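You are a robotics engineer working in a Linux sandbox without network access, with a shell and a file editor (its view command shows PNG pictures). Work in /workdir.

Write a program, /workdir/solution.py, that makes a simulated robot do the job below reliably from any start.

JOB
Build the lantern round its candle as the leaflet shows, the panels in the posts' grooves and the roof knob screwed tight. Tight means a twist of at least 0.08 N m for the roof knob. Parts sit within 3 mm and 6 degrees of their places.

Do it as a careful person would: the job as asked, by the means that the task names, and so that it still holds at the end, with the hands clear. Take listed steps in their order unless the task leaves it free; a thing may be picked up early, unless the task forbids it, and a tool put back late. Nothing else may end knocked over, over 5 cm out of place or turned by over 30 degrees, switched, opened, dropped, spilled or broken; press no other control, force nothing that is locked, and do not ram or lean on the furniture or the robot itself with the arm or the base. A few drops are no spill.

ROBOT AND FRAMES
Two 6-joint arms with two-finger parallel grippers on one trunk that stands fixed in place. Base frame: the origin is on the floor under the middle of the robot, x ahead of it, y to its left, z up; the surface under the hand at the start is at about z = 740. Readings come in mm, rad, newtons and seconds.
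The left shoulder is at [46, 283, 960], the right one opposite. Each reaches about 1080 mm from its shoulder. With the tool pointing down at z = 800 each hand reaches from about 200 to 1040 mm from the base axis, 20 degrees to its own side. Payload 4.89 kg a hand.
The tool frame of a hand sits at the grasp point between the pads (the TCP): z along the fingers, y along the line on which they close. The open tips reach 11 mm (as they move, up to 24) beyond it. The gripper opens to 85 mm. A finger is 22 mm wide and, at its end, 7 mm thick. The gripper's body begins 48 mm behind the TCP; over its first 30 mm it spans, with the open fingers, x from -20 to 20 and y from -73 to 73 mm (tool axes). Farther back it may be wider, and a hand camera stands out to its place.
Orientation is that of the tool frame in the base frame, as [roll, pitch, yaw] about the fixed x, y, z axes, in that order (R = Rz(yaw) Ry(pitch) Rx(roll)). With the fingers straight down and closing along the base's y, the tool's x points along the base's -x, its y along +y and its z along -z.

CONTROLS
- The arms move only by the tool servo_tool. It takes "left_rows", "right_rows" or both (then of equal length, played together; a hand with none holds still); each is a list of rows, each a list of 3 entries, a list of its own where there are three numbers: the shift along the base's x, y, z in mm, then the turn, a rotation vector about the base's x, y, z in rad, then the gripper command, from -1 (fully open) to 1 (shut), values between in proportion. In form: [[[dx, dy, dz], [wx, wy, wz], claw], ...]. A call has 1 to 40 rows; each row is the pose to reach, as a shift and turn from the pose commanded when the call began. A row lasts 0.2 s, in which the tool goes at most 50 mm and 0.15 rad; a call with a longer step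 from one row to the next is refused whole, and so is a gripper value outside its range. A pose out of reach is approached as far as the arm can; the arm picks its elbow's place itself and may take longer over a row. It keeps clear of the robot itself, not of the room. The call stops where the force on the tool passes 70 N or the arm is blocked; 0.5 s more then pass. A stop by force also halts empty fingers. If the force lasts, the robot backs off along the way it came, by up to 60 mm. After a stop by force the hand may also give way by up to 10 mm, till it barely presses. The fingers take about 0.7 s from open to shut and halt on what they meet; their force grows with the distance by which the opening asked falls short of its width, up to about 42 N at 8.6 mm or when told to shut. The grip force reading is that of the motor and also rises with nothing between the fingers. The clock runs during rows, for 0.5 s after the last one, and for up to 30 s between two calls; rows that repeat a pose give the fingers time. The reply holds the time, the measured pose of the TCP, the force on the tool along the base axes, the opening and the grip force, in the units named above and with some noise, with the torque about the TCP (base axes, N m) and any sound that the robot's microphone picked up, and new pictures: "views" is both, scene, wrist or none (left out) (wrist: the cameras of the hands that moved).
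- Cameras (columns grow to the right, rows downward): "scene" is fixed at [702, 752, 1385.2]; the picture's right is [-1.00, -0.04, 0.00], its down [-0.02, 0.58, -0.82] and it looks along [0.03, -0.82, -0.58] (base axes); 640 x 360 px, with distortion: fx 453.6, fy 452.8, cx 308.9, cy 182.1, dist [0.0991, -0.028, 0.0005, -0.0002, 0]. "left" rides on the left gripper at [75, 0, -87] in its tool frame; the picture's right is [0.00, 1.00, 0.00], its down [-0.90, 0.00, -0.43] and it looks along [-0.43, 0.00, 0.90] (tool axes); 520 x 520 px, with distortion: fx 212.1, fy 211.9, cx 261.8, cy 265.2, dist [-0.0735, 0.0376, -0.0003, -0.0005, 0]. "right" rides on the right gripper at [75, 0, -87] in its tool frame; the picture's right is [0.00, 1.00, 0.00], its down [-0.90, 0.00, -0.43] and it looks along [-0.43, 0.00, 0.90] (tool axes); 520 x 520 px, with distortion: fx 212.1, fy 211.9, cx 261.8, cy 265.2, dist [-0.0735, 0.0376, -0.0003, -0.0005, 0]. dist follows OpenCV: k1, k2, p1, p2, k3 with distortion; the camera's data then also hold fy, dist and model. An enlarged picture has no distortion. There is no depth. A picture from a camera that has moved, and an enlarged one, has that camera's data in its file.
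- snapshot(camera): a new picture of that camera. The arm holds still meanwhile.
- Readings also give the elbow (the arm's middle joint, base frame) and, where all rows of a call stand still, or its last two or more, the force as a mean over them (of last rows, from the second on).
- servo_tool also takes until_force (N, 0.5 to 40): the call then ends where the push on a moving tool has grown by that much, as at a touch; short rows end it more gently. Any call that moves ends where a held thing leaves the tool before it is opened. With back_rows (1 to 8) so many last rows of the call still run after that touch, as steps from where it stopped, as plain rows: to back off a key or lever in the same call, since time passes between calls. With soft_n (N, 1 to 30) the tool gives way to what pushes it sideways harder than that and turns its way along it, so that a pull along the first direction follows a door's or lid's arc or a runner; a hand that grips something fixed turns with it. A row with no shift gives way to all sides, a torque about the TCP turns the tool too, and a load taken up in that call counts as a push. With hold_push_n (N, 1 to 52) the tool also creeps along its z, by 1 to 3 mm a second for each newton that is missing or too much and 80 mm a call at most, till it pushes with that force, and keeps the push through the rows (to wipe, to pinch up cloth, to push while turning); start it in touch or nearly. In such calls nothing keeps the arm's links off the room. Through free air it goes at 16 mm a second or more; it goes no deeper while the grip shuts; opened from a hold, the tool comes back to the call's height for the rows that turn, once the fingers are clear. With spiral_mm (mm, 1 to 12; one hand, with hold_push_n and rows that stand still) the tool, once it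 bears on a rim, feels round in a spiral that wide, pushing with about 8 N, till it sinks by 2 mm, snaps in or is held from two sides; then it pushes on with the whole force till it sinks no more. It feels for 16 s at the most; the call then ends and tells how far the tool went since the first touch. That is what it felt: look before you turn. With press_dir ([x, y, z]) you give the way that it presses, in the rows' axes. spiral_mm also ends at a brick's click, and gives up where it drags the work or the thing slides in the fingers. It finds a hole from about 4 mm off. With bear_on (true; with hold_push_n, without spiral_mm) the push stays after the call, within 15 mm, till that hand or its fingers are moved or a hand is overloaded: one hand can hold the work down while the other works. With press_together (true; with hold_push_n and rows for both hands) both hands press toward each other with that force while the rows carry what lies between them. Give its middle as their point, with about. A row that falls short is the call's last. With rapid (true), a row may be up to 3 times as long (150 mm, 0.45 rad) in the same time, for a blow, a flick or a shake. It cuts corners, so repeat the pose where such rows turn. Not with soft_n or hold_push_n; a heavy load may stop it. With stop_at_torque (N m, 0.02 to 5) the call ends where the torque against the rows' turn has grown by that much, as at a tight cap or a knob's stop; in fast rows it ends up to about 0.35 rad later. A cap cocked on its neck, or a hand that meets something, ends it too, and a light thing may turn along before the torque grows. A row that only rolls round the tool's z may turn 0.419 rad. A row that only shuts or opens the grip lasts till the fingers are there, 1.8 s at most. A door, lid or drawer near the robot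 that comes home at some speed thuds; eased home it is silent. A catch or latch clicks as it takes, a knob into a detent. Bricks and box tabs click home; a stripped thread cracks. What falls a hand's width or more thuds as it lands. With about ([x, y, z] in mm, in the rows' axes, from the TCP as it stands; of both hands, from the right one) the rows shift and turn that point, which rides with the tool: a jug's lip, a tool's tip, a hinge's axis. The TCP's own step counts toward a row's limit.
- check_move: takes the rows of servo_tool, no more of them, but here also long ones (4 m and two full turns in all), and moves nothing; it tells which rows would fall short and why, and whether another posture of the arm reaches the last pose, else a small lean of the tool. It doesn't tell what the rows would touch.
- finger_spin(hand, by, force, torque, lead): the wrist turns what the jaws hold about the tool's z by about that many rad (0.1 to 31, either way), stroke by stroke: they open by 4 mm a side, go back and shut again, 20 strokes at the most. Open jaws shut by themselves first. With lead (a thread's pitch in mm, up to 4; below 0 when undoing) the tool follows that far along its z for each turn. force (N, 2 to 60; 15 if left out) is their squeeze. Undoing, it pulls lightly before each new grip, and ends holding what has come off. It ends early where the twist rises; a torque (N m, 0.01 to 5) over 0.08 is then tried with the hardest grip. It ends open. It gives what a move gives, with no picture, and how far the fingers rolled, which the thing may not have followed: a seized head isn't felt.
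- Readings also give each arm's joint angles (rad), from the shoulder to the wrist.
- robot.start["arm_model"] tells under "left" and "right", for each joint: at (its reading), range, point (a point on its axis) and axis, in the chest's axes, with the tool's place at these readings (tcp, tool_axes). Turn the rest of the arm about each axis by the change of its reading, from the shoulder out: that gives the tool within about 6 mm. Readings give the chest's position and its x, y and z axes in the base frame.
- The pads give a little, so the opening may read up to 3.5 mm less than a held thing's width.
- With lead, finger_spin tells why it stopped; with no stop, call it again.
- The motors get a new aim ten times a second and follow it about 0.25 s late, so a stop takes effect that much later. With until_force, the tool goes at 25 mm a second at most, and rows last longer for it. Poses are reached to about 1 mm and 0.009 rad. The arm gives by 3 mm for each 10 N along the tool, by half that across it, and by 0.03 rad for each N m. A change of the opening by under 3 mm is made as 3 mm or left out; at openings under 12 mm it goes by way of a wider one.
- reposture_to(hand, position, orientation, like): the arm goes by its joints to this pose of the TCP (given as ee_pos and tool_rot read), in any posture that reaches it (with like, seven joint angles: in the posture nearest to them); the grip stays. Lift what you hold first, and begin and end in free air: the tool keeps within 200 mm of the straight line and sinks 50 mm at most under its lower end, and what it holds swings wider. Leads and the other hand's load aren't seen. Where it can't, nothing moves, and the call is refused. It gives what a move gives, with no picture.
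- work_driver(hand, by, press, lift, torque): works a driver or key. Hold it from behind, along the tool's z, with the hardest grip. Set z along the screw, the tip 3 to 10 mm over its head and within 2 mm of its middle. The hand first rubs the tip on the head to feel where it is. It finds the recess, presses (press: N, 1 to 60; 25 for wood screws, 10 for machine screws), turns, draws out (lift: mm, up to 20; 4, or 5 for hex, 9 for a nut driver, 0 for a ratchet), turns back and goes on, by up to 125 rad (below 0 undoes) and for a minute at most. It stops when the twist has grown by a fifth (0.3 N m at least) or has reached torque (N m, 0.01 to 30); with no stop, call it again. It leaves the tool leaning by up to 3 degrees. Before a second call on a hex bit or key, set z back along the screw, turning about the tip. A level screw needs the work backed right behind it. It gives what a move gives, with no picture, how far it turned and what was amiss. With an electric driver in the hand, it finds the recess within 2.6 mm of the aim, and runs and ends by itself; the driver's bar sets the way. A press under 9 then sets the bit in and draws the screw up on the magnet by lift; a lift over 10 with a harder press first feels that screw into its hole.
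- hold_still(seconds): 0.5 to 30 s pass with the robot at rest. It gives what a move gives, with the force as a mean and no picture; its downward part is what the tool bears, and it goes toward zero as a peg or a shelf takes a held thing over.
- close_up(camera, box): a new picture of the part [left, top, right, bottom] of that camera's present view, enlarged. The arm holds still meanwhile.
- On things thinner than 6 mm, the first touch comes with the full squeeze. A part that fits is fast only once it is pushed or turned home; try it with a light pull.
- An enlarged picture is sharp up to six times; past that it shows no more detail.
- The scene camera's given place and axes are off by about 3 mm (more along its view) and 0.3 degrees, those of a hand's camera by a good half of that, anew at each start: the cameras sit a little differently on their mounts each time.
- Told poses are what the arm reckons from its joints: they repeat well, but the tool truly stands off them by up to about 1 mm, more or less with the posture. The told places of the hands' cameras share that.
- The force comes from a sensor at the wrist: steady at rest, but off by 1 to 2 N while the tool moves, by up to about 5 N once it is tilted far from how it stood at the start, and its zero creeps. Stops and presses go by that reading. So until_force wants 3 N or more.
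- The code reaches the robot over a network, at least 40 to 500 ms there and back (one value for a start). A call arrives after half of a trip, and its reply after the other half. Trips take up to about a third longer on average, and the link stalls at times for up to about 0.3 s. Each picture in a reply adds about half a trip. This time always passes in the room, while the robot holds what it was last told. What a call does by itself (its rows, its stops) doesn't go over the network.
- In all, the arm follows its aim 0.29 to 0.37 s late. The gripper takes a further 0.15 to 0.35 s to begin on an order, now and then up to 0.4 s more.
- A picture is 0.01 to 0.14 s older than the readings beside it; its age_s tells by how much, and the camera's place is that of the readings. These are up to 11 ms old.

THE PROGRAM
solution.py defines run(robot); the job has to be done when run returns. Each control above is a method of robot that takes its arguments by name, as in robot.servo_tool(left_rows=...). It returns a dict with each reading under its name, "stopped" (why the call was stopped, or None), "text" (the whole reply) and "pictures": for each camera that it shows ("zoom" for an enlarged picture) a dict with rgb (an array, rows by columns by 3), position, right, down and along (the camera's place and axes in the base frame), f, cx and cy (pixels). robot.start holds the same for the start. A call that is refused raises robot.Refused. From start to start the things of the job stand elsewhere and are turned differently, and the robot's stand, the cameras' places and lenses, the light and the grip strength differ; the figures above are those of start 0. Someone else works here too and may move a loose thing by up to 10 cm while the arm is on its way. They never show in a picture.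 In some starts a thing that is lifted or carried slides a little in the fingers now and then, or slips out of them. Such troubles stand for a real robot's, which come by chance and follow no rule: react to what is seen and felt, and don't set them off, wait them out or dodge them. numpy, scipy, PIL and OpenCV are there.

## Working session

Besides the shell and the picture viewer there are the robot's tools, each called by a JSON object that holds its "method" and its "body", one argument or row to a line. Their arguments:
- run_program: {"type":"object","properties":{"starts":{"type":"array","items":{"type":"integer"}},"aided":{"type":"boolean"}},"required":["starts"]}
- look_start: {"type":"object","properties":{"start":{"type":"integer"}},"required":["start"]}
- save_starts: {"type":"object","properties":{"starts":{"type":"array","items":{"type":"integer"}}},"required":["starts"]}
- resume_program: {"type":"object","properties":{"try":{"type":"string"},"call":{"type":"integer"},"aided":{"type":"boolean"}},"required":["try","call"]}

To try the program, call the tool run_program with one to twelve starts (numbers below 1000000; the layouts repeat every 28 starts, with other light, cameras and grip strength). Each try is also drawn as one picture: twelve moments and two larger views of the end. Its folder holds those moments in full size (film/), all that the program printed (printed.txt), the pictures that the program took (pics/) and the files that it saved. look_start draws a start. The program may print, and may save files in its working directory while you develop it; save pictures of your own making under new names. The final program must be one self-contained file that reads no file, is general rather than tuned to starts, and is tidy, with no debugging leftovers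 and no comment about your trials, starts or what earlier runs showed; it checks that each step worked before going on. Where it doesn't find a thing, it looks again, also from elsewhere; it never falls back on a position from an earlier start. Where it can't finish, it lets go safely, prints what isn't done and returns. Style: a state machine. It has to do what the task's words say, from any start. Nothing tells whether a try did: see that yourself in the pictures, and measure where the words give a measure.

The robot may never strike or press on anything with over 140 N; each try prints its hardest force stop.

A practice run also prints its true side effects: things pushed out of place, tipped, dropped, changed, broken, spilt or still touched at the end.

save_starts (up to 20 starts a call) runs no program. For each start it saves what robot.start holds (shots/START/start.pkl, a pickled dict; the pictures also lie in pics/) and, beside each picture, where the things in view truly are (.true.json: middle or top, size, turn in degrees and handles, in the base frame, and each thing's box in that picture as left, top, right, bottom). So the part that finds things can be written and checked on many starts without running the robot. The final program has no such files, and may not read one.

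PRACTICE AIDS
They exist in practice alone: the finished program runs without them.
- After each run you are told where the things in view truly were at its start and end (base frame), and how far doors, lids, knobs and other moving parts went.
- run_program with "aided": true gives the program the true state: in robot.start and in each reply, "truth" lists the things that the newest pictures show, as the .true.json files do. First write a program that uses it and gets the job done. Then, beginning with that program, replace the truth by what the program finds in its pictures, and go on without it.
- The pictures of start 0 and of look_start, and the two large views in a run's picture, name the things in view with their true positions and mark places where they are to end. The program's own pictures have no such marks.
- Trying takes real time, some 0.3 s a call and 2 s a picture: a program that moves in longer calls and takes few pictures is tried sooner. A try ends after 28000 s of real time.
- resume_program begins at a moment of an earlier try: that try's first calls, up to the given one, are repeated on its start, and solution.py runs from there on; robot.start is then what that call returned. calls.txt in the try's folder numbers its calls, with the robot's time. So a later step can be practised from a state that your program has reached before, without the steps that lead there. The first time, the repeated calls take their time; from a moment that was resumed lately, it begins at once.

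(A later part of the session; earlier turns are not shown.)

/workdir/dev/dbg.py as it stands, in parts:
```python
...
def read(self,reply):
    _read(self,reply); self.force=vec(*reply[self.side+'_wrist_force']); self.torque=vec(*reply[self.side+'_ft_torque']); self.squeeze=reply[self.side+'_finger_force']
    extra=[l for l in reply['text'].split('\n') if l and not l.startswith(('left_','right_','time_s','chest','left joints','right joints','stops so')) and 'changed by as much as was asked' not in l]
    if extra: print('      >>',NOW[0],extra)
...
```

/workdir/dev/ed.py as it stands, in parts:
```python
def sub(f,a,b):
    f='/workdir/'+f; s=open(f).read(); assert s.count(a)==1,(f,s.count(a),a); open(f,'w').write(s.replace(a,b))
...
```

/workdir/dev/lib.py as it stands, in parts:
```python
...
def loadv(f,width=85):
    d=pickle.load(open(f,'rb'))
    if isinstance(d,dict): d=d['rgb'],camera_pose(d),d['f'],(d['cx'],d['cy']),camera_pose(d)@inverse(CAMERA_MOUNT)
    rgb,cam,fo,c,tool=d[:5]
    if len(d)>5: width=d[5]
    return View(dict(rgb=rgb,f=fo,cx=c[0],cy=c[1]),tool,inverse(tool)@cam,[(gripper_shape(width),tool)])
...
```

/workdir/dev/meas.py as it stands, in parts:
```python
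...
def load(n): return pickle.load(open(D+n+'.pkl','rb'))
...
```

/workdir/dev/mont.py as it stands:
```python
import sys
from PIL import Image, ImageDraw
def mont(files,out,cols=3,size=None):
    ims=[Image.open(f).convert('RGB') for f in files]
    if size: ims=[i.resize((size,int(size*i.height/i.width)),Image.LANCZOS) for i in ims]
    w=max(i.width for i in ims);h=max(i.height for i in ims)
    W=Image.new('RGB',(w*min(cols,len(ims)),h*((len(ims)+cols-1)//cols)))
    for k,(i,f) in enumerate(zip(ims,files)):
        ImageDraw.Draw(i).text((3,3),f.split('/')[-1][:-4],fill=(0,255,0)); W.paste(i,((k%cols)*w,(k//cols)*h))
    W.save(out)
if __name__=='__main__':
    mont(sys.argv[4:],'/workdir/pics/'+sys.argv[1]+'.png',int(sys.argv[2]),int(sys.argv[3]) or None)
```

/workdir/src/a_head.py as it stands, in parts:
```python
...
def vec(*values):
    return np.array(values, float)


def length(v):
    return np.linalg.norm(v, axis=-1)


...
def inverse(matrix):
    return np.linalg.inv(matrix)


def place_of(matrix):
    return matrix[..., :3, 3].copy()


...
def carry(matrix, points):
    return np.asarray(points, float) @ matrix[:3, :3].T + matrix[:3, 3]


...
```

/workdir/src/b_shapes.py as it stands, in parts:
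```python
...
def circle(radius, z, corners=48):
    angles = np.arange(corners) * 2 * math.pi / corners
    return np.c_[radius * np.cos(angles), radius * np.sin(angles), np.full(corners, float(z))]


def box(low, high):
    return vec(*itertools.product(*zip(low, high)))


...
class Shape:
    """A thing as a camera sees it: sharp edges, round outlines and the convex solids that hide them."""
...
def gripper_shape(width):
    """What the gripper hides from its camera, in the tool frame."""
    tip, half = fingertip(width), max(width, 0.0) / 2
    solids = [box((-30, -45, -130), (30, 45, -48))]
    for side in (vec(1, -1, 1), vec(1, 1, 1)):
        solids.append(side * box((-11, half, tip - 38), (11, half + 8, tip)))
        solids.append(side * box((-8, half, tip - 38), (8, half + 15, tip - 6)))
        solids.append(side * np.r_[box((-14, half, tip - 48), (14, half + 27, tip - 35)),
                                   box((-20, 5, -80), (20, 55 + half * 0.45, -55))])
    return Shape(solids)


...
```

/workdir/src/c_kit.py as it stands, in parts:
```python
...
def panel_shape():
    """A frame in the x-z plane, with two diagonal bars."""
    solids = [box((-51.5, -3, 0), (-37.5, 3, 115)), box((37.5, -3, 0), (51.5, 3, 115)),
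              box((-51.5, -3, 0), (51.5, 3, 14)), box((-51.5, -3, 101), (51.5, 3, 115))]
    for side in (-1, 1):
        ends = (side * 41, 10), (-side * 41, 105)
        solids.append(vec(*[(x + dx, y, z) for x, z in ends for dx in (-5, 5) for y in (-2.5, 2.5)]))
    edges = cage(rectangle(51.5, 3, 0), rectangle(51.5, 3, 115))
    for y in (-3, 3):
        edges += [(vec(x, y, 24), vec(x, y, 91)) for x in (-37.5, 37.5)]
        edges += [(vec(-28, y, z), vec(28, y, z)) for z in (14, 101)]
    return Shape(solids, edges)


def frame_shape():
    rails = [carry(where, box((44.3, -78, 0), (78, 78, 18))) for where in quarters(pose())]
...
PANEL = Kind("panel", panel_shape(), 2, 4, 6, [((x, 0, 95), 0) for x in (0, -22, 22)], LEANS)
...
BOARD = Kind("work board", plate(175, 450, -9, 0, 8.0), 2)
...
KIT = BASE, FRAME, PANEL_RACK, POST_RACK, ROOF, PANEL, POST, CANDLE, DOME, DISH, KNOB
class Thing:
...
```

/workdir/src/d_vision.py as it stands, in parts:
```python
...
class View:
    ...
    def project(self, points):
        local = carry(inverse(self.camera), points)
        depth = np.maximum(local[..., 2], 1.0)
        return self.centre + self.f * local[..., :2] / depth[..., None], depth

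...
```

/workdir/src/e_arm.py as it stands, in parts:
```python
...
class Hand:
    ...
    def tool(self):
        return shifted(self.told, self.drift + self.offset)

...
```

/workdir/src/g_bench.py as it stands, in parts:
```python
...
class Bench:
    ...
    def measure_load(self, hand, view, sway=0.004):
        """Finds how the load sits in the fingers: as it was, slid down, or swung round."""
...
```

```bash
cd /workdir; cat src/h_build.py; cat dev/dbg.py dev/ed.py dev/t8.py dev/lib.py dev/stop_survey.py
```

```text
# ---------------------------------------------------------------------------------------------
# The state machine: each state does one step, checks it and gives the next state.
# ---------------------------------------------------------------------------------------------

HOVER = 3.0            # how high over its hole a part is lined up
PECKS = np.r_[np.zeros((2, 3)), circle(0.5, 0, 4), circle(1.0, 0, 8)[[1, 5, 3, 7, 0, 4, 2, 6]], circle(1.6, 0, 8)]
CANT = 4.5 * DEG        # a panel goes into its grooves corner by corner
RACK_PLAY = 2.2 * DEG  # how far a panel may be tipped in its rack, to bring it within reach
TIGHT = 0.13           # N m


class Builder:
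    def __init__(self, robot):
        self.robot, self.bench = robot, Bench(robot)
        self.hand = self.seat = self.part = self.grip = self.tip = None
        self.troubles = 0

    def run(self):
        state = self.begin
        while state:
            try:
                state = state()
            except (Trouble, self.robot.Refused) as trouble:
                print(f"Trouble: {trouble}")
                self.troubles += 1
                state = self.recover if self.troubles < 4 else None

    def begin(self):
        for hand in self.bench.hands:
            hand.shift(max(hand.home[2, 3] - hand.tool[2, 3], 0) * Z)
        self.bench.find_board()
        return self.survey

    def survey(self):
        self.bench.survey()
        return self.bring if self.hand and self.hand.load else self.choose

    def choose(self):
        """Takes the farthest open seat of the leaflet's next step, and the part, hand and grip that suit it."""
        bench = self.bench
        seats = next(filter(None, ([seat for seat in step if not seat.thing] for step in bench.steps)), None)
        if seats is None:
            return self.finish
        seats.sort(key=lambda seat: -bench.goal(seat)[0, 3])
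        parts = [thing for thing in bench.things if thing.kind is seats[0].kind and thing not in bench.built + bench.lost]
        if len(parts) < len(seats) or bench.base in bench.lost:
            raise Trouble(f"the {(BASE if bench.base in bench.lost else seats[0].kind).name} is not to be found")
        plans = [min(pair) for pair in zip(*(self.plans(hand, seats, parts) for hand in bench.hands))]
        costs = np.reshape([plan.cost for plan in plans], (len(seats), -1))
        costs[1:] = np.minimum(costs[1:], BARRED)
        plan = plans[linear_sum_assignment(costs)[1][0]]
        if plan.cost >= 6 * BARRED:
            raise Trouble(f"no grip takes the {seats[0].kind.name} to its place")
        self.seat, self.hand, self.part, self.grip, self.tip = seats[0], plan.hand, plan.part, plan.place_grip, plan.tip
        self.part.where = self.part.where @ plan.pick_grip @ inverse(plan.place_grip)
        bench.take_up(self.hand)
        return self.view_seat

    def plans(self, hand, seats, parts):
        """For each seat and each part, this hand's best plan; later seats need not mind the other parts."""
        bench, kind = self.bench, seats[0].kind
        room = bench.room + [(IDLE_HAND, other.home) for other in bench.hands if other is not hand]
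        tips = [0 * Y, -RACK_PLAY * Y] if kind is PANEL else [0 * Y]
        picks = functools.cache(lambda part, later: [
            grip_costs(hand, kind, tipped(part.where, tip), room + bench.shapes(*(parts if later else [part])), kind.lift)
            + 30 * tip.any() for tip in tips])
        for seat in seats:
            later = seat is not seats[0]
            places = grip_costs(hand, kind, bench.goal(seat), room + bench.shapes(*parts * later), seat.depth + 15)
            places += kind.dislikes[:, None] + 10 * (hand is not self.hand)
            for part in parts:
                yield min(best_plan(hand, part, tip, costs, places) for tip, costs in zip(tips, picks(part, later)))

    def view_seat(self):
        """Measures what is to bear the part, while the hand is still empty."""
        bench, hand = self.bench, self.hand
        marks = bench.marks(self.seat) + 0.5 * Z
        tool = bench.goal(self.seat) @ self.grip
        bearers = [bearer.thing for bearer, _ in self.seat.marks]
        hand.jaws(OPEN)
        bench.face(hand, marks, hand.aiming(tool, marks.mean(axis=0), 190 + 0.4 * np.ptp(marks, axis=0).max()), subjects=bearers)
        view = hand.look(marks, 45)
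        if not (bench.measure_lantern(view, 3.0, marks.mean(axis=0)) and
                all(bench.measure(view, bearer, 1.0) for bearer in bearers if bearer is not bench.base)):
            raise Trouble("the lantern is not as it was left")
        return self.sight

    def sight(self):
        """Makes sure, from a safe height, that the part is still there."""
        bench, hand, part = self.bench, self.hand, self.part
        before, corners = part.where, part.corners
        liked = hand.aiming(part.where @ self.grip, carry(part.where, part.shape.high[2] * Z), 230)
        bench.face(hand, carry(part.where, part.shape.skin), liked, corners[:, 2].max() + 25, [part])
        missed = len(bench.lost)
        if not bench.measure(hand.look(corners, 25), part, 4.0):
            bench.lost.append(part)
        bench.check(hand, part)
        if len(bench.lost) > missed:
            return self.survey
        return self.pick if distance(before, part.where) < 8 else self.choose

    def pick(self):
        bench, hand, part = self.bench, self.hand, self.part
        kind = part.kind
        hand.jaws(kind.opening)
        bench.travel(hand, raised(hand, tipped(part.where, self.tip) @ self.grip, kind.rise))
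        if not bench.measure(hand.look(part.corners, 10), part, 2.1):
            bench.lost.append(part)
            return self.survey
        tool = tipped(part.where, self.tip) @ self.grip
        hand.move(raised(hand, tool, kind.rise), step=10.0)
        hand.move(tool, step=4.0, until_force=8.0)
        if distance(hand.tool, tool) > 4:
            raise Trouble(f"the fingers meet something on their way round the {kind.name}")
        hand.jaws(0)
        if abs(hand.width - kind.width + 1) > 3.5:
            raise Trouble(f"the fingers have not closed on the {kind.name}")
        hand.load, hand.grip = part, inverse(hand.tool) @ tipped(part.where, self.tip)
        hand.move(raised(hand, hand.aimed, kind.lift), step=5.0, until_force=15.0)
        if hand.stopped:
            raise Trouble(f"the {kind.name} does not come free")
        bench.measure_load(hand, hand.look(part.corners, 10), 0.008)
        return self.bring

    def bring(self):
        """Carries the part over its seat, and looks whether either has shifted."""
        bench, hand, seat = self.bench, self.hand, self.seat
        bench.travel(hand, raised(hand, bench.goal(seat) @ inverse(hand.grip), seat.depth + 15))
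        view = hand.look(np.r_[self.part.corners, bench.marks(seat)], 25)
        bench.measure_load(hand, view)
        if not bench.measure_lantern(view, 2.0, bench.marks(seat).mean(axis=0)):
            raise Trouble("the lantern is not as it was left")
        return self.enter

    def entries(self):
        """The part's poses, as seen from its seat, where it meets a rim; each with the point that is to go in."""
        depth = self.seat.depth
        if self.part.kind is not PANEL:
            return [(pose(depth * Z), np.zeros(3))]
        far = -np.sign(carry(inverse(self.hand.grip), place_of(self.hand.mount))[0])
        corners = [side * 51.5 * X for side in (far, -far)]
        return [(pose(corner * 49.7 / 51.5 + depth * Z, far * CANT * Y) @ pose(-corner), corner) for corner in corners]

    def enter(self):
        """Lines the part up by sight and pecks with it until it goes in."""
        bench, hand, seat = self.bench, self.hand, self.seat
        for entry, point in self.entries():
            for offset in PECKS:
                hand.settle(shifted(bench.goal(seat) @ entry, HOVER * Z), point)
                self.look_at_seat()
                rim = shifted(bench.goal(seat) @ entry, offset)
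                hand.settle(shifted(rim, HOVER * Z), point)
                hand.feel(HOVER + 6.5, 1.5)
                if carry(self.part.where, point)[2] < carry(rim, point)[2] - min(3.2, seat.depth - 1.8):
                    break
            else:
                raise Trouble(f"the {seat.kind.name} does not go in")
        return self.lower

    def look_at_seat(self):
        bench, hand = self.bench, self.hand
        marks = bench.marks(self.seat)
        view = hand.look(np.r_[marks + 12 * X, marks - 12 * X, marks + 12 * Y, marks - 12 * Y, self.part.corners], 6)
        bench.measure_load(hand, view)
        bench.measure_lantern(view, 0.7, marks.mean(axis=0))

    def height(self):
        return (self.part.where - self.bench.goal(self.seat))[2, 3]

    def lower(self):
        """Lets the part down until its seat bears it."""
        hand, goal = self.hand, self.bench.goal(self.seat)
        if self.part.kind is PANEL:
            hand.settle(shifted(goal, (self.seat.depth - 11) * Z), np.zeros(3))
        for force in 5.0, 7.0, 9.0, 12.0:
            if self.height() < 10 or not hand.feel(self.height() - 6, 3.5, force):
                touched = hand.feel(self.height() + 3 + 0.7 * force, 1.5, force)
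                if touched and self.height() < (3.5 if self.part.kind in (FRAME, ROOF, DOME, KNOB) else 1.8):
                    return self.tighten if self.part.kind is KNOB else self.release
            self.look_at_seat()
            hand.shift(np.clip(place_of(self.bench.goal(self.seat) - self.part.where), -1, 1) * (1, 1, 0) + Z)
        raise Trouble(f"the {self.part.kind.name} does not come down on its seat")

    def tighten(self):
        hand = self.hand
        hand.load = None
        for _ in range(3):
            reply = self.robot.finger_spin(hand=hand.side, by=20, force=20, torque=TIGHT, lead=1.0)
            hand.read(reply)
            print(reply["text"])
            hand.aim, hand.claw = hand.told, 1 - 2 * hand.width / OPEN
            hand.look(self.part.corners, 40)
            if hand.stopped:
                break
        return self.release

    def release(self):
        """Lets go, draws back and checks that the part has stayed in its place."""
        bench, hand, part = self.bench, self.hand, self.part
        goal = shifted(bench.goal(self.seat), -6 * Z * (part.kind is KNOB))
        hand.load = None
        hand.jaws(part.kind.opening)
        hand.move(raised(hand, hand.aimed, part.kind.rise), step=8.0)
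        part.where = goal
        if not bench.measure(hand.look(part.corners, 10), part, 1.5) or distance(part.where, goal) > 6:
            raise Trouble(f"the {part.kind.name} has not stayed in its place")
        self.seat.thing = part
        return self.choose

    def recover(self):
        """Draws the hand back, and looks anew for the lantern and for a part that is no longer held."""
        bench, hand, part = self.bench, self.hand, self.part
        if hand is None:
            return None
        if hand.load and hand.width < part.kind.width - 5:
            hand.load = None
        if not hand.load:
            hand.jaws(part.kind.opening)
            if part not in bench.built + bench.lost:
                bench.lost.append(part)
                part.where = shifted(part.where, (BOARD_TOP - part.where[2, 3]) * Z)
        top = max(thing.corners[:, 2].max() for thing in bench.built) + 5
        low = part.corners[:, 2].min() if hand.load else hand.tool[2, 3] - 25
        hand.move(raised(hand, hand.aimed, np.clip(top - low, 10, 140)), step=10.0, until_force=20.0)
        if bench.base not in bench.lost:
            bench.lost.append(bench.base)
        return self.survey

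    def finish(self):
        self.hand.shift(30 * Z)
        self.bench.travel(self.hand, self.hand.home)


def run(robot):
    Builder(robot).run()


# ---- development hooks ----
import pickle, time, traceback, sys
np.set_printoptions(precision=2,suppress=True,linewidth=200)
NPIC=[0]; NCALL=[0]; NOW=[0.0]; T0=time.time()
def fmt(T): return f'{place_of(T)} y{yaw_of(T)/DEG:.1f} t{(T[:2,2]/DEG).round(1)}'
def tp(T):
    y=T[:3,1]; yaw=math.atan2(-y[0],y[1]); R=pose(turn=-yaw*Z)@T
    return f'{place_of(T).round(1)} yaw {yaw/DEG:.0f} lean {math.atan2(R[0,2],-R[2,2])/DEG:.0f}'
def keep(v,name,width=85): pickle.dump((v.rgb.astype('u1'),v.camera,v.f,v.centre,v.tool,width),open(name+'.pkl','wb'))
TRUTH=[None]
NAMES={'lantern base':BASE,'top frame':FRAME,'lantern roof':ROOF,'candle dish':DISH,'pillar candle':CANDLE,'cupola dome':DOME,'roof knob':KNOB,'corner post':POST,'crossed panel':PANEL}
SEEN={}
def true_report(bench):
    T=TRUTH[0]; TRUTH[0]=None
    if not T: return
    T=T['things'] if isinstance(T,dict) else T
    for t in T:
        k=NAMES.get(t['name']); mine=[m for m in bench.things if m.kind is k]
        if not mine: continue
        m=min(mine,key=lambda m:length(carry(m.where,m.shape.middle)-t['centre'])); d=vec(*t['centre'])-carry(m.where,m.shape.middle)
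        dy=0 if k.sides==ROUND else wrap(t['yaw']*DEG-yaw_of(m.where),QUARTER)/DEG
        if any(h.load is m for h in bench.hands) or length(d)>1.6 or abs(dy)>1.6 or abs(t['tilt']-tilt_of(m.where)/DEG)>1.5:
            key=(id(m),tuple(t['centre']),t['tilt'],tuple(d.round()))
            if key not in SEEN: print(f"        TRUE {k.name} {t['centre']} yaw {t['yaw']} tilt {t['tilt']} | off {d.round(1)} {dy:.1f} mine tilt {tilt_of(m.where)/DEG:.1f}")
            SEEN[key]=1
class Counting:
    def __init__(s,robot): s.r=robot; s.start=robot.start; s.Refused=robot.Refused
    def __getattr__(s,name):
        def call(**k):
            NCALL[0]+=1; reply=getattr(s.r,name)(**k); NOW[0]=reply.get('time_s',NOW[0]); TRUTH[0]=reply.get('truth') or TRUTH[0]; return reply
        return call
_read=Hand.read
def read(self,reply):
    _read(self,reply); self.force=vec(*reply[self.side+'_wrist_force']); self.torque=vec(*reply[self.side+'_ft_torque']); self.squeeze=reply[self.side+'_finger_force']
    extra=[l for l in reply['text'].split('\n') if l and not l.startswith(('left_','right_','time_s','chest','left joints','right joints','stops so')) and 'changed by as much as was asked' not in l]
    if extra: print('      >>',NOW[0],extra)
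Hand.read=read
LAST=[None]
def flush(bench):
    if LAST[0] is None: return
    v,n,width=LAST[0]; LAST[0]=None; true_report(bench)
    im=cv2.resize(v.rgb.astype('u1'),None,fx=1.5,fy=1.5,interpolation=cv2.INTER_CUBIC)
    for k,t in enumerate(bench.things):
        if not v.inside(v.project(carry(t.where,t.shape.skin))[0]).any(): continue
        for u,w in v.trace(t.shape,t.where,bench.shapes(t))[1]: cv2.circle(im,(int((1.5*u+.25)*16),int((1.5*w+.25)*16)),11,[(0,255,0),(0,255,255),(255,255,0),(255,0,255)][k%4],-1,cv2.LINE_AA,4)
    cv2.imwrite(f'v{n:03d}.jpg',im[...,::-1],[1,88])
    pickle.dump((v.rgb.astype('u1'),v.camera,v.f,v.centre,v.tool,width,[(t.kind.name,t.where) for t in bench.things]),open(f'v{n:03d}.pkl','wb'))
BENCH=[None]
_look=Hand.look
def look(self,*a,**k):
    flush(BENCH[0]); v=_look(self,*a,**k); NPIC[0]+=1; LAST[0]=v,NPIC[0],self.width; v.n=NPIC[0]; return v
Hand.look=look
_shift=Hand.shift
def shift(self,sh,turn=(0,0,0),step=40.0,**o):
    flush(BENCH[0]); _shift(self,sh,turn,step,**o)
    if o and self.load is not None and sh[2]<0:
        b=BUILDER[0]; g=b.bench.goal(b.seat)
        print(f'      feel {-sh[2]:.1f} {"STOP" if self.stopped else "free"} rel {fmt(inverse(g)@self.load.where)} F{self.force} T{self.torque}')
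    elif o and self.stopped: print('      stop',tp(self.tool),self.force)
Hand.shift=shift
_locate=locate
def locate(views,shape,guess,freedom,others=(),pivot=None):
    w,s=_locate(views,shape,guess,freedom,others,pivot)
    name=next((k.name for k in KIT+(BOARD,) if k.shape is shape),'top' if shape is POST_TOP else 'lantern').replace(' ','_'); c=carry(guess,shape.middle) if pivot is None else pivot
    print(f'    v{views[0].n:03d} {name} {s:.2f} n{freedom.shape[1]} d{carry(w@inverse(guess),c)-c} r{(turn_between(guess,w)/DEG).round(1)} at {fmt(w)}')
    return w,s
_cal=Bench.calibrate
def cal(self,hand):
    _cal(self,hand); d=inverse(CAMERA_MOUNT)@hand.mount; print('  calibrated',hand.side,place_of(d),turn_between(np.eye(4),d)/DEG,hand.offset,fmt(self.base.where))
Bench.calibrate=cal
BUILDER=[None]
def snapshot(b):
    B=b.bench; ix=lambda t: B.things.index(t) if t in B.things else None
    return dict(things=[(t.kind.name,t.where) for t in B.things],lost=[ix(t) for t in B.lost],board=B.board,seats=[ix(s.thing) for s in B.seats],
        hands=[dict({k:v for k,v in vars(h).items() if k not in('robot','load','lens')},load=ix(h.load),lens=dict(h.lens,rgb=np.zeros((520,0)))) for h in B.hands],
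        hand=b.hand and B.hands.index(b.hand),seat=b.seat and B.seats.index(b.seat),part=ix(b.part),
        rest={k:v for k,v in vars(b).items() if k not in('robot','bench','hand','seat','part') and not callable(v)},npic=NPIC[0],ncall=NCALL[0])
def restore(robot,d):
    hs=[]
    def init(self,robot,side):
        vars(self).update(d['hands'][side=='right']); self.robot=robot
    Hand.__init__=init
    b=Builder(robot); B=b.bench; kinds={k.name:k for k in KIT+(BOARD,)}
    B.things=[Thing(kinds[n],w) for n,w in d['things']]; th=lambda i: None if i is None else B.things[i]
    B.lost=[th(i) for i in d['lost']]; B.board=d['board']; B.room+=[(s,B.board) for s in SURROUNDINGS]
    for s,i in zip(B.seats,d['seats']): s.thing=th(i)
    for h in B.hands: h.load=th(h.load)
    b.hand=None if d['hand'] is None else B.hands[d['hand']]; b.seat=None if d['seat'] is None else B.seats[d['seat']]; b.part=th(d['part']); vars(b).update(d['rest'])
    NPIC[0]=d['npic']; NCALL[0]=d['ncall']
    return b
STATES=[n for n in ('begin','survey','choose','view_seat','sight','pick','bring','enter','lower','tighten','release','inspect','recover','finish','give_up','set_down') if hasattr(Builder,n)]
SNAPS={}; STOP_AT=None; RESUME=None
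def traced(name,f):
    def state(self):
        flush(self.bench); SNAPS[NCALL[0]]=dict(snapshot(self),state=name) if NCALL[0] not in SNAPS else SNAPS[NCALL[0]]
        if STOP_AT and STOP_AT(self,name): return None
        head=f'[{NCALL[0]} t{NOW[0]:.0f} r{time.time()-T0:.0f}] {name}'
        if name=='view_seat': print('='*20,self.part.kind.name,self.hand.side,tp(self.part.where@self.grip),'->',tp(self.bench.goal(self.seat)@self.grip))
        print(head); return f(self)
    state.__name__=name
    return state
for n in STATES: setattr(Builder,n,traced(n,getattr(Builder,n)))
import builtins
LOG=[]
def print(*a,**k):
    LOG.append(' '.join(map(str,a)))
    if LOG[-1].startswith(('Trouble','END','Not done','Traceback','The lantern')): builtins.print(LOG[-1][:1500])
def run(robot):
    robot=Counting(robot)
    b=restore(robot,RESUME) if RESUME else Builder(robot)
    if RESUME: b.begin=getattr(b,RESUME['state'])
    BUILDER[0]=b; BENCH[0]=b.bench
    try: b.run()
    except Exception: print(traceback.format_exc())
    flush(b.bench); pickle.dump(SNAPS,open('snaps.pkl','wb'))
    print('END',NCALL[0],'calls',NPIC[0],'pics',f't{NOW[0]:.0f} r{time.time()-T0:.0f}','built',len(b.bench.built))
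    open('log.txt','w').write('\n'.join(LOG)+'\n')
def sub(f,a,b):
    f='/workdir/'+f; s=open(f).read(); assert s.count(a)==1,(f,s.count(a),a); open(f,'w').write(s.replace(a,b))
def cut(f,start,end,new):
    f='/workdir/'+f; s=open(f).read(); assert s.count(start)==1,(f,s.count(start),start); i=s.index(start); j=s.index(end,i+1) if end else len(s); open(f,'w').write(s[:i]+new+s[j:])
from lib import *
import re
KINDS={k.name:k for k in KIT+(BOARD,)}
_loc=locate; REC=[]
def locate(*a):
    r=_loc(*a); REC.append(r); return r
class H: pass
for run in sys.argv[1:]:
    L=open(f'../runs/{run}/log.txt').read().split('\n'); seq=[]; st=None
    for i,l in enumerate(L):
        if l.startswith('['): st=l.split()[-1]
        if l.startswith('===='): name=l.split()[1].replace('top','top frame')
        m=re.match(r'    v(\d+) (\S+) \S+ n(\d)',l)
        if m and st in('pick','bring') and m[3]=='6' and (not seq or seq[-1][1]!=st):
            tr=next((x for x in L[i:i+12] if 'TRUE '+name in x and not '836.0' in x),'')
            seq.append((int(m[1]),st,name,tr))
    for (n0,s0,nm,t0),(n1,s1,nm1,t1) in zip(seq,seq[1:]):
        if (s0,s1)!=('pick','bring'): continue
        def get(n):
            d=pickle.load(open(f'../runs/{run}/v{n:03d}.pkl','rb')); v=loadv(f'../runs/{run}/v{n:03d}.pkl')
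            b=Bench.__new__(Bench); b.things=[Thing(KINDS[k],w) for k,w in d[6]]
            h=H(); h.load=min((t for t in b.things if t.kind.name==nm),key=lambda t:length(carry(t.where,t.shape.high[2]*Z)-place_of(v.tool))); h.tool=v.tool
            v.blockers=[(gripper_shape(round(d[5])),v.tool)]
            return v,b,h
        out=[]
        for n,t in (n0,t0),(n1,t1):
            v,b,h=get(n)
            h.grip=inverse(v.tool)@h.load.where if n==n0 else grip
            g=v.tool@h.grip; REC.clear(); tt=time.time(); b.measure_load(h,v,0.008 if n==n0 else 0.004); grip=h.grip; w=h.load.where
            c=re.search(r'\[(.*?)\]',t); c=vec(*eval(c[1])) if c else vec(0,0,0)
            out.append(f"v{n} "+'/'.join(f'{s:.2f}' for _,s in REC)+f" d{(carry(w,h.load.shape.middle)-carry(g,h.load.shape.middle)).round(1)} r{length(turn_between(g,w))/DEG:.1f} err{(carry(w,h.load.shape.middle)-c).round(1)}")
        print(f'{nm[:6]:6s}',' | '.join(out))
import sys,pickle,glob,time,os,json
exec(''.join(open(f).read() for f in sorted(glob.glob('/workdir/src/[a-z]_*.py'))))
np.set_printoptions(precision=2,suppress=True,linewidth=190)
def loadv(f,width=85):
    d=pickle.load(open(f,'rb'))
    if isinstance(d,dict): d=d['rgb'],camera_pose(d),d['f'],(d['cx'],d['cy']),camera_pose(d)@inverse(CAMERA_MOUNT)
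    rgb,cam,fo,c,tool=d[:5]
    if len(d)>5: width=d[5]
    return View(dict(rgb=rgb,f=fo,cx=c[0],cy=c[1]),tool,inverse(tool)@cam,[(gripper_shape(width),tool)])
def drawv(view,items,name,k=1.5):
    im=cv2.resize(view.rgb.astype('u1'),None,fx=k,fy=k,interpolation=cv2.INTER_CUBIC)
    for j,(sh,w) in enumerate(items):
        for u,v in view.trace(sh,w,[i for i in items if i[1] is not w])[1]: cv2.circle(im,(int((k*u+k/2-.5)*16),int((k*v+k/2-.5)*16)),12,[(0,255,0),(0,255,255),(255,255,0),(255,0,255)][j%4],-1,cv2.LINE_AA,4)
    cv2.imwrite(name,im[...,::-1])
def line(v,W,a,b,thr=6,tag=''):
    from scipy.ndimage import gaussian_filter1d as g1
    from scipy.signal import find_peaks
    a=vec(*a);b=vec(*b);L=np.linalg.norm(b-a);P=a+np.arange(0,L,.05)[:,None]*(b-a)/L
    val=lookup(cv2.GaussianBlur(v.image,(0,0),.8),v.project(carry(W,P))[0])
    g=np.linalg.norm(g1(val,3,axis=0,order=1),axis=1)*20;k,_=find_peaks(g,prominence=thr);ax=np.argmax(abs(b-a))
    print(tag,'xyz'[ax],' '.join(f'{P[i,ax]:.2f}({g[i]:.0f})' for i in k))
def fmt(T): return f'{place_of(T)} yaw {yaw_of(T)/DEG:.2f} tilt {T[:2,2]/DEG}'
class FakeRobot:
    class Refused(Exception): pass
    def __init__(s,n): s.start=pickle.load(open(f'/workdir/shots/{n}/start.pkl','rb'))
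NAMES={'lantern base':BASE,'top frame':FRAME,'lantern roof':ROOF,'candle dish':DISH,'pillar candle':CANDLE,'cupola dome':DOME,'roof knob':KNOB,'corner post':POST,'crossed panel':PANEL,'lantern work board':BOARD}
def true_things(n):
    th={}
    for c in ['scene','left','right']:
        for t in json.load(open(f'/workdir/shots/{n}/pics/000_{c}.true.json'))['things']:
            if t['name'] in NAMES: th[(t['name'],tuple(t['centre']))]=t
    fr=[t for t in th.values() if t['name']=='top frame'][0]['centre']; b=vec(fr[0]+57,fr[1]-192,0)
    out=[Thing(BOARD,pose(b+(10,0,749))),Thing(BASE,pose(b+(0,0,749)))]
    out+=[Thing(POST,pose(b+(x,y,753),w*DEG*Z)) for x,y,w in[(77,162,180),(77,228,-90),(143,162,-90),(143,228,0)]]
    out+=[Thing(PANEL,pose(b+(x,365,753),QUARTER*Z)) for x in(-5,45,95,145)]
    for t in th.values():
        k=NAMES[t['name']]
        if k in(BOARD,BASE,POST,PANEL): continue
        w=pose((*t['centre'][:2],749),wrap(t['yaw']*DEG,QUARTER)*Z)
        if t['tilt']: w=pose(t['centre'],t['tilt']*DEG*Y)@pose(-8*Z)
        out.append(Thing(k,w))
    return out
def STOP_AT(self,name):
    if name=='choose':
        b=place_of(self.bench.base.where)
        builtins.print('base',b.round(1),'|','; '.join(f'{t.kind.name[:7]} {(place_of(t.where)-b*(1,1,0)).round().astype(int)} {yaw_of(t.where)/DEG:.0f}' for t in self.bench.things[2:]))
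        return True
```

```bash
cd /workdir/dev; python3 mont.py m1 2 600 ../runs/017_start31/v103.jpg ../runs/017_start31/v121.jpg ../runs/017_start36/v114.jpg ../runs/017_start36/v127.jpg; grep -n -B14 -A6 "left the fingers" ../runs/017_start31/log.txt | cut -c1-200 | head -40
```

```text
506-[401 t743 r889] choose
507-==================== dome right [ 904.7 -351.2  773. ] yaw -0 lean 10 -> [823.5 -15.5 991. ] yaw -0 lean 10
508-[401 t743 r889] view_seat
509-    v144 lantern 0.74 n3 d[-0.2   0.28  0.  ] r[0.  0.  0.1] at [824.96 -14.55 749.  ] y-0.1 t[0. 0.]
510-    v144 roof 0.71 n3 d[-0.   -0.01  0.  ] r[0. 0. 0.] at [824.73 -15.2  905.  ] y-0.1 t[0. 0.]
511-        TRUE panel [883.0, -15.0, 836.0] yaw 90.0 tilt 0 | off [-0.   0.2 -3.5] 0.2 mine tilt 0.0
512-[404 t747 r894] sight
513-    v145 dome 0.82 n2 d[ 0.48  0.28 -0.  ] r[0. 0. 0.] at [ 906.63 -350.88  749.  ] y0.0 t[-0.  0.]
514-[407 t752 r899] pick
515-    v147 dome 0.73 n2 d[ 0.33  0.17 -0.  ] r[0. 0. 0.] at [ 906.97 -350.71  749.  ] y0.0 t[-0.  0.]
516-    v148 dome 0.96 n6 d[-0.59  0.55  0.3 ] r[-0.1 -0.4 -0. ] at [ 906.63 -350.3   763.34] y-0.1 t[-0.5  0.2]
517-        TRUE dome [906.0, -351.0, 770.0] yaw 81.0 tilt 0 | off [-0.5 -0.8 -0.4] 0.0 mine tilt 0.5
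518-[415 t765 r909] bring
519-      >> 768.5 ['heard: thud', 'stopped in row 8 (right hand): the held thing left the tool; the commanded pose is now the measured one']
520:Trouble: the dome has left the fingers
521-[416 t768 r911] recover
522-[418 t773 r913] survey
523-    v149 base 0.32 n3 d[0.04 2.63 0.  ] r[ 0.   0.  -0.2] at [ 911.52 -101.47  749.  ] y-0.2 t[0. 0.]
524-    v149 base 0.33 n3 d[ 0.3  -1.82  0.  ] r[ 0.   0.  -0.2] at [953.78 -99.93 749.  ] y5.0 t[0. 0.]
525-    v149 base 0.34 n3 d[ 3.22 -0.08  0.  ] r[ 0.   0.  -1.3] at [ 862.7  -104.18  749.  ] y-1.3 t[0. 0.]
526-    v149 base 0.29 n3 d[ 0.1  -3.31  0.  ] r[ 0.   0.  -0.1] at [911.58 -97.42 749.  ] y-0.1 t[0. 0.]
```

View /workdir/pics/m1.png

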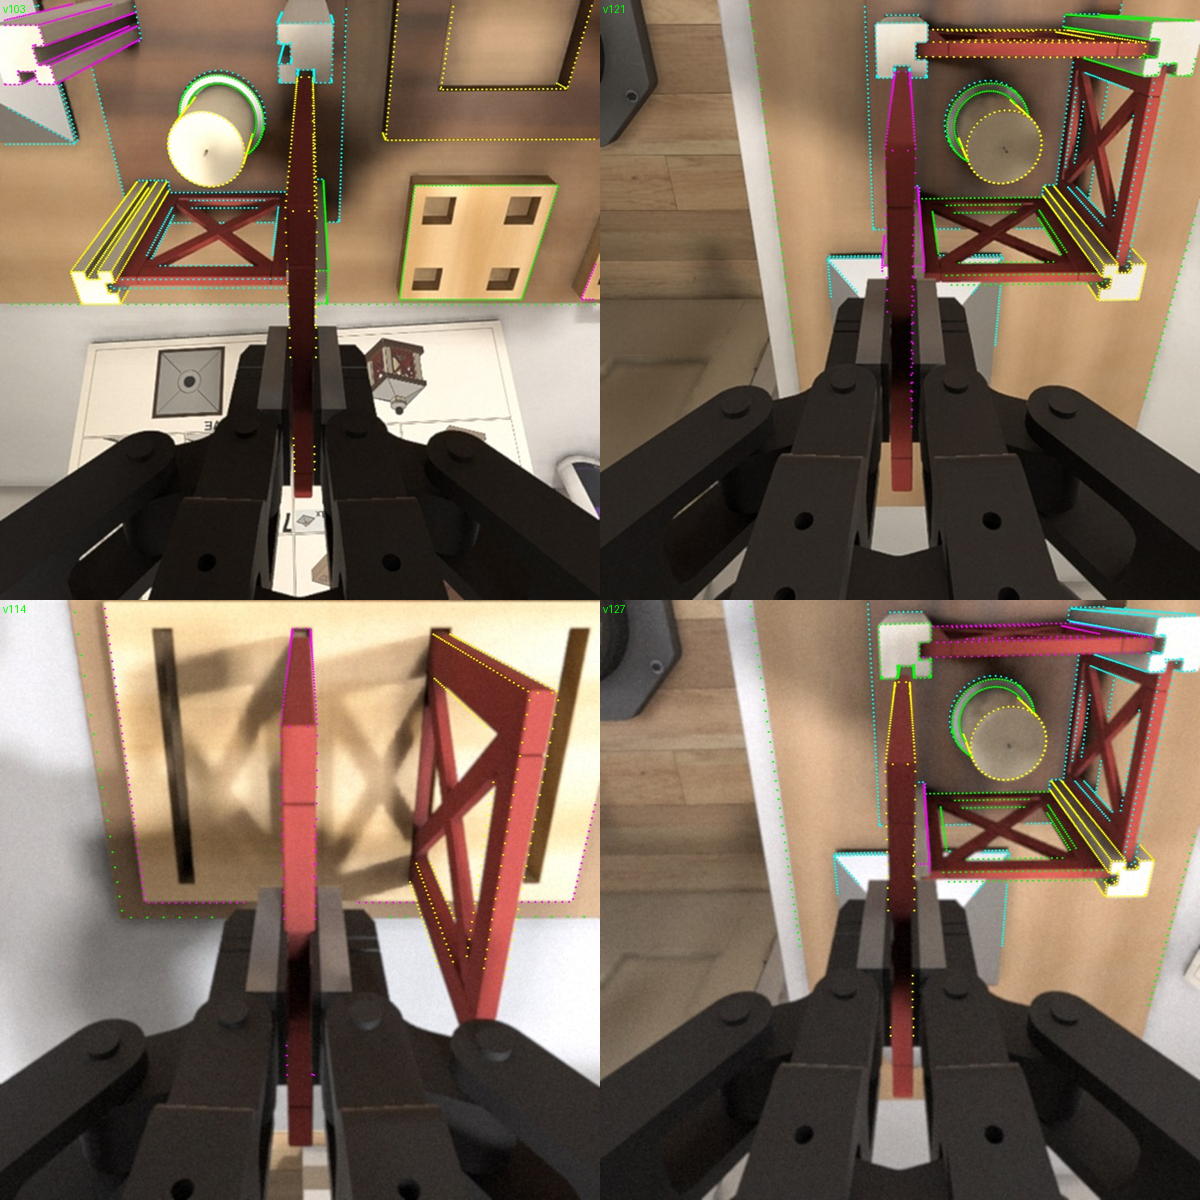

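```bash
cd /workdir/dev; python3 - <<'E'
from ed import *
sub('src/b_shapes.py','solids = [box((-30, -45, -130), (30, 45, -48))]','solids = [box((-25, -45, -130), (25, 45, -62))]')
sub('src/c_kit.py','''    return Shape(solids, edges)


def frame_shape''','''    for x, z in (51.5, 0), (51.5, 115), (37.5, 115):      # held, it is seen edge on: its short edges tell the most
        edges += [(vec(side * x, y - 0.2, z), vec(side * x, y + 0.2, z)) for side in (-1, 1) for y in (-1, -0.4, 0.4, 1)]
    return Shape(solids, edges)


def frame_shape''')
s=open('t8.py').read()
s=s.replace('''_loc=locate; REC=[]
def locate(*a):
    r=_loc(*a); REC.append(r); return r
''','''import lib
_loc=lib.locate; REC=[]
def hook(*a):
    r=_loc(*a); REC.append(r); return r
lib.locate=hook
''')
open('t8.py','w').write(s)
E
python3 t8.py 017_start31 017_start36
```

```text
dish   v42 0.90/0.90/0.90 d[-0.5  0.6 -0.5] r0.1 err[ 0.1  0.5 -0.2] | v44 0.91 d[ 0.  -0.  -0.1] r0.1 err[0.5 1.1 0.1]
candle v53 0.97 d[-0.1 -0.1  0.1] r0.2 err[ 0.1 -0.2  0.7] | v54 0.92 d[ 0.  0. -0.] r0.0 err[-0.4  0.1 -0.1]
post   v61 0.94 d[ 0.2 -0.1 -0. ] r0.2 err[ 0.4  0.  -0.5] | v62 0.92 d[-0.   0.7  0.2] r0.7 err[-0.9  0.4 -0.5]
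post   v69 0.94 d[ 0.3 -0.   0. ] r0.2 err[0.4 0.6 0.1] | v70 0.93 d[ 0.  -0.  -0.1] r0.0 err[-0.8 -1.1 -0.5]
post   v77 0.94 d[ 0.2  0.1 -0.3] r0.1 err[-0.5  0.6 -0.1] | v78 0.93 d[-0.1 -0.  -0. ] r0.1 err[-0.2  0.6 -0.3]
post   v85 0.97 d[ 0.2 -0.3 -0.2] r0.1 err[ 0.1  0.  -0.4] | v86 0.97 d[-0.3  0.   0.1] r0.2 err[-0.6  0.2 -0.3]
panel  v93 0.91 d[-0.   0.1 -0. ] r0.1 err[-0.8  0.6  0.6] | v94 0.83/0.84/0.84 d[-0.2 -0.1  0. ] r0.3 err[-0.7  0.   0.4]
panel  v102 0.92 d[ 0.4 -0.1  0.1] r0.2 err[-0.6  0.7  0.2] | v103 0.83/0.94 d[-2.  -0.1 -2.5] r0.8 err[-3.   0.2  1.6]
panel  v111 0.93 d[-0.1 -0.2  0.3] r0.2 err[-1.3  0.4  0.1] | v112 0.91 d[-0.1  0.1  0.1] r0.2 err[0.2 0.9 0.4]
panel  v120 0.97 d[ 0.   0.1 -0.1] r0.2 err[-0.2  0.6 -0.4] | v121 0.87/0.94/0.94 d[-0.2  0.5 -1.1] r0.3 err[-1.6  0.6  1.2]
top fr v129 0.98 d[-0.3 -0.9 -0. ] r0.2 err[-1.1  0.4  0.2] | v131 0.99 d[ 0.  -0.  -0.1] r0.1 err[-1.3 -0.1 -0.4]
roof   v140 0.79/0.79/0.79 d[-0.1 -0.1  0.1] r0.9 err[ 0.7  0.4 -0.2] | v141 0.81/0.81/0.80 d[ 0.1 -0.1 -0.1] r0.3 err[0.1 0.6 0.2]
dome   v148 0.97 d[-0.2 -0.1 -0.2] r0.5 err[0.3 0.7 0.2] | v161 0.93 d[ 0.1 -0.1 -0.5] r0.2 err[-0.   1.2 -0.3]
knob   v168 0.89/0.90/1.00 d[-0.6  0.5  1. ] r10.7 err[0.6 0.8 1.3] | v169 1.00 d[ 0.   0.1 -0.2] r0.0 err[0.4 0.8 1. ]
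dish   v39 0.93 d[-0.8  0.  -0.1] r0.2 err[0.2 0.5 0.2] | v41 0.89/0.89/0.90 d[ 0.1 -0.  -0.1] r0.1 err[0.4 1.2 0.3]
candle v50 0.49/0.68/0.95 d[ -0.9  -0.3 -13.2] r1.1 err[-0.1  0.4  0.3] | v52 0.63/0.96 d[ 0.2  0.  -3.9] r0.1 err[0.  1.2 0.8]
post   v61 0.96 d[-0.1  0.   0.2] r0.1 err[ 0.5  1.3 -0.2] | v62 0.96 d[-0.   0.   0.1] r0.2 err[ 0.6  0.5 -0.1]
post   v69 0.97 d[ 0.2 -0.  -0.1] r0.1 err[-0.1  1.5  0.2] | v70 0.90/0.89/0.89 d[-0.   0.4  0.2] r0.1 err[-0.6  2.1 -0.3]
post   v79 0.91 d[ 0.3 -0.2 -0.3] r0.1 err[ 0.1  1.3 -0. ] | v80 0.96 d[-0.3  0.   0.2] r0.2 err[-0.7  1.9 -0.3]
post   v87 0.88/0.88/0.89 d[ 0.1  0.  -0.2] r0.1 err[-0.1  1.2 -0.9] | v88 0.95 d[-0.2  0.  -0. ] r0.2 err[-116.3    2.9   33.2]
panel  v96 0.88/0.87/0.87 d[-0.1  0.1  0.1] r0.1 err[-0.9  1.3  0.3] | v97 0.86/0.88/0.88 d[-0.2 -0.3 -0.1] r0.2 err[-0.4  1.4  0.2]
panel  v105 0.85/0.86/0.85 d[-1.   0.3 -0.1] r1.4 err[-1.7  1.4  0.3] | v106 0.85/0.85/0.85 d[-0.1 -0.3 -0. ] r0.1 err[-0.3  3.2 -0.4]
panel  v114 0.99 d[ 0.  -0.2  1.1] r0.1 err[-0.3 -0.4  0.8] | v115 0.87/0.97 d[ 1.8 -0.1 -1.3] r1.3 err[-0.5  1.3 -0.5]
panel  v126 0.91 d[ 0.9  0.9 -0.3] r1.1 err[-0.3 -0.5  0.1] | v127 0.95 d[-0.3 -1.2 -1.2] r0.7 err[-0.6  1.2  0.5]
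top fr v135 0.93 d[ 0.1 -0.8 -0.3] r0.2 err[-0.5  1.7 -0.3] | v137 0.98 d[-0.  -0.1 -0.1] r0.1 err[ 0.2  0.8 -0.7]
roof   v146 0.83/0.82/0.82 d[-0.6  0.   0.2] r0.3 err[0.  0.4 0.5] | v147 0.79/0.80/0.80 d[ 0.7 -0.1 -0.2] r0.5 err[ 0.9  0.4 -0. ]
dome   v154 0.99 d[-0.2 -0.1 -0.1] r0.6 err[ 1.   0.6 -0. ] | v155 0.97 d[ 0.  -0.  -0.1] r0.0 err[0.9 0.1 0.5]
knob   v162 0.92 d[-0.1 -0.2 -0.2] r0.0 err[ 1.4  0.1 -0.2] | v163 0.83/0.82/0.83 d[ 0.   0.1 -0.2] r0.0 err[ 0.8  1.5 -0.4]
```

```bash
cd /workdir/dev; cat > t9.py <<'E'
from lib import *
KINDS={k.name:k for k in KIT+(BOARD,)}
class H: pass
rows=[]
for run,ns in (('017_start36',(105,106)),('017_start31',(102,103)),('017_start36',(126,127))):
    grip=None
    for n in ns:
        f=f'../runs/{run}/v{n:03d}.pkl'; d=pickle.load(open(f,'rb')); v=loadv(f)
        b=Bench.__new__(Bench); b.things=[Thing(KINDS[k],w) for k,w in d[6]]
        h=H(); h.load=min((t for t in b.things if t.kind is PANEL),key=lambda t:length(carry(t.where,t.shape.high[2]*Z)-place_of(v.tool))); h.tool=v.tool
        h.grip=inverse(v.tool)@h.load.where if grip is None else grip
        w0=v.tool@h.grip
        b.measure_load(h,v,0.008 if grip is None else 0.004); grip=h.grip; w=h.load.where
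        s=np.sign(carry(inverse(w),place_of(v.camera))[0])
        k=4; im=cv2.resize(np.clip(255*(v.rgb/255)**0.6,0,255).astype('u1'),None,fx=k,fy=k,interpolation=cv2.INTER_CUBIC)
        row=[]
        for x,z in (51.5,0),(51.5,115),(37.5,115),(-37.5,115),(-51.5,115):
            for W,c in (w0,(0,255,255)),(w,(0,255,0)):
                for y in -4,4:
                    p=(v.project(carry(W,[(s*x,y*(1+.2*(W is w)),z)]))[0][0]*k+k/2-.5).round().astype(int); cv2.circle(im,tuple(p),2,c,-1)
            row.append(cv2.getRectSubPix(im,(190,150),tuple(v.project(carry(w,[(s*x,0,z)]))[0][0]*k)))
        rows.append(np.hstack(row))
cv2.imwrite('../pics/m1.png',np.vstack(rows)[...,::-1])
E
python3 t9.py
```

```text
(no output)
```

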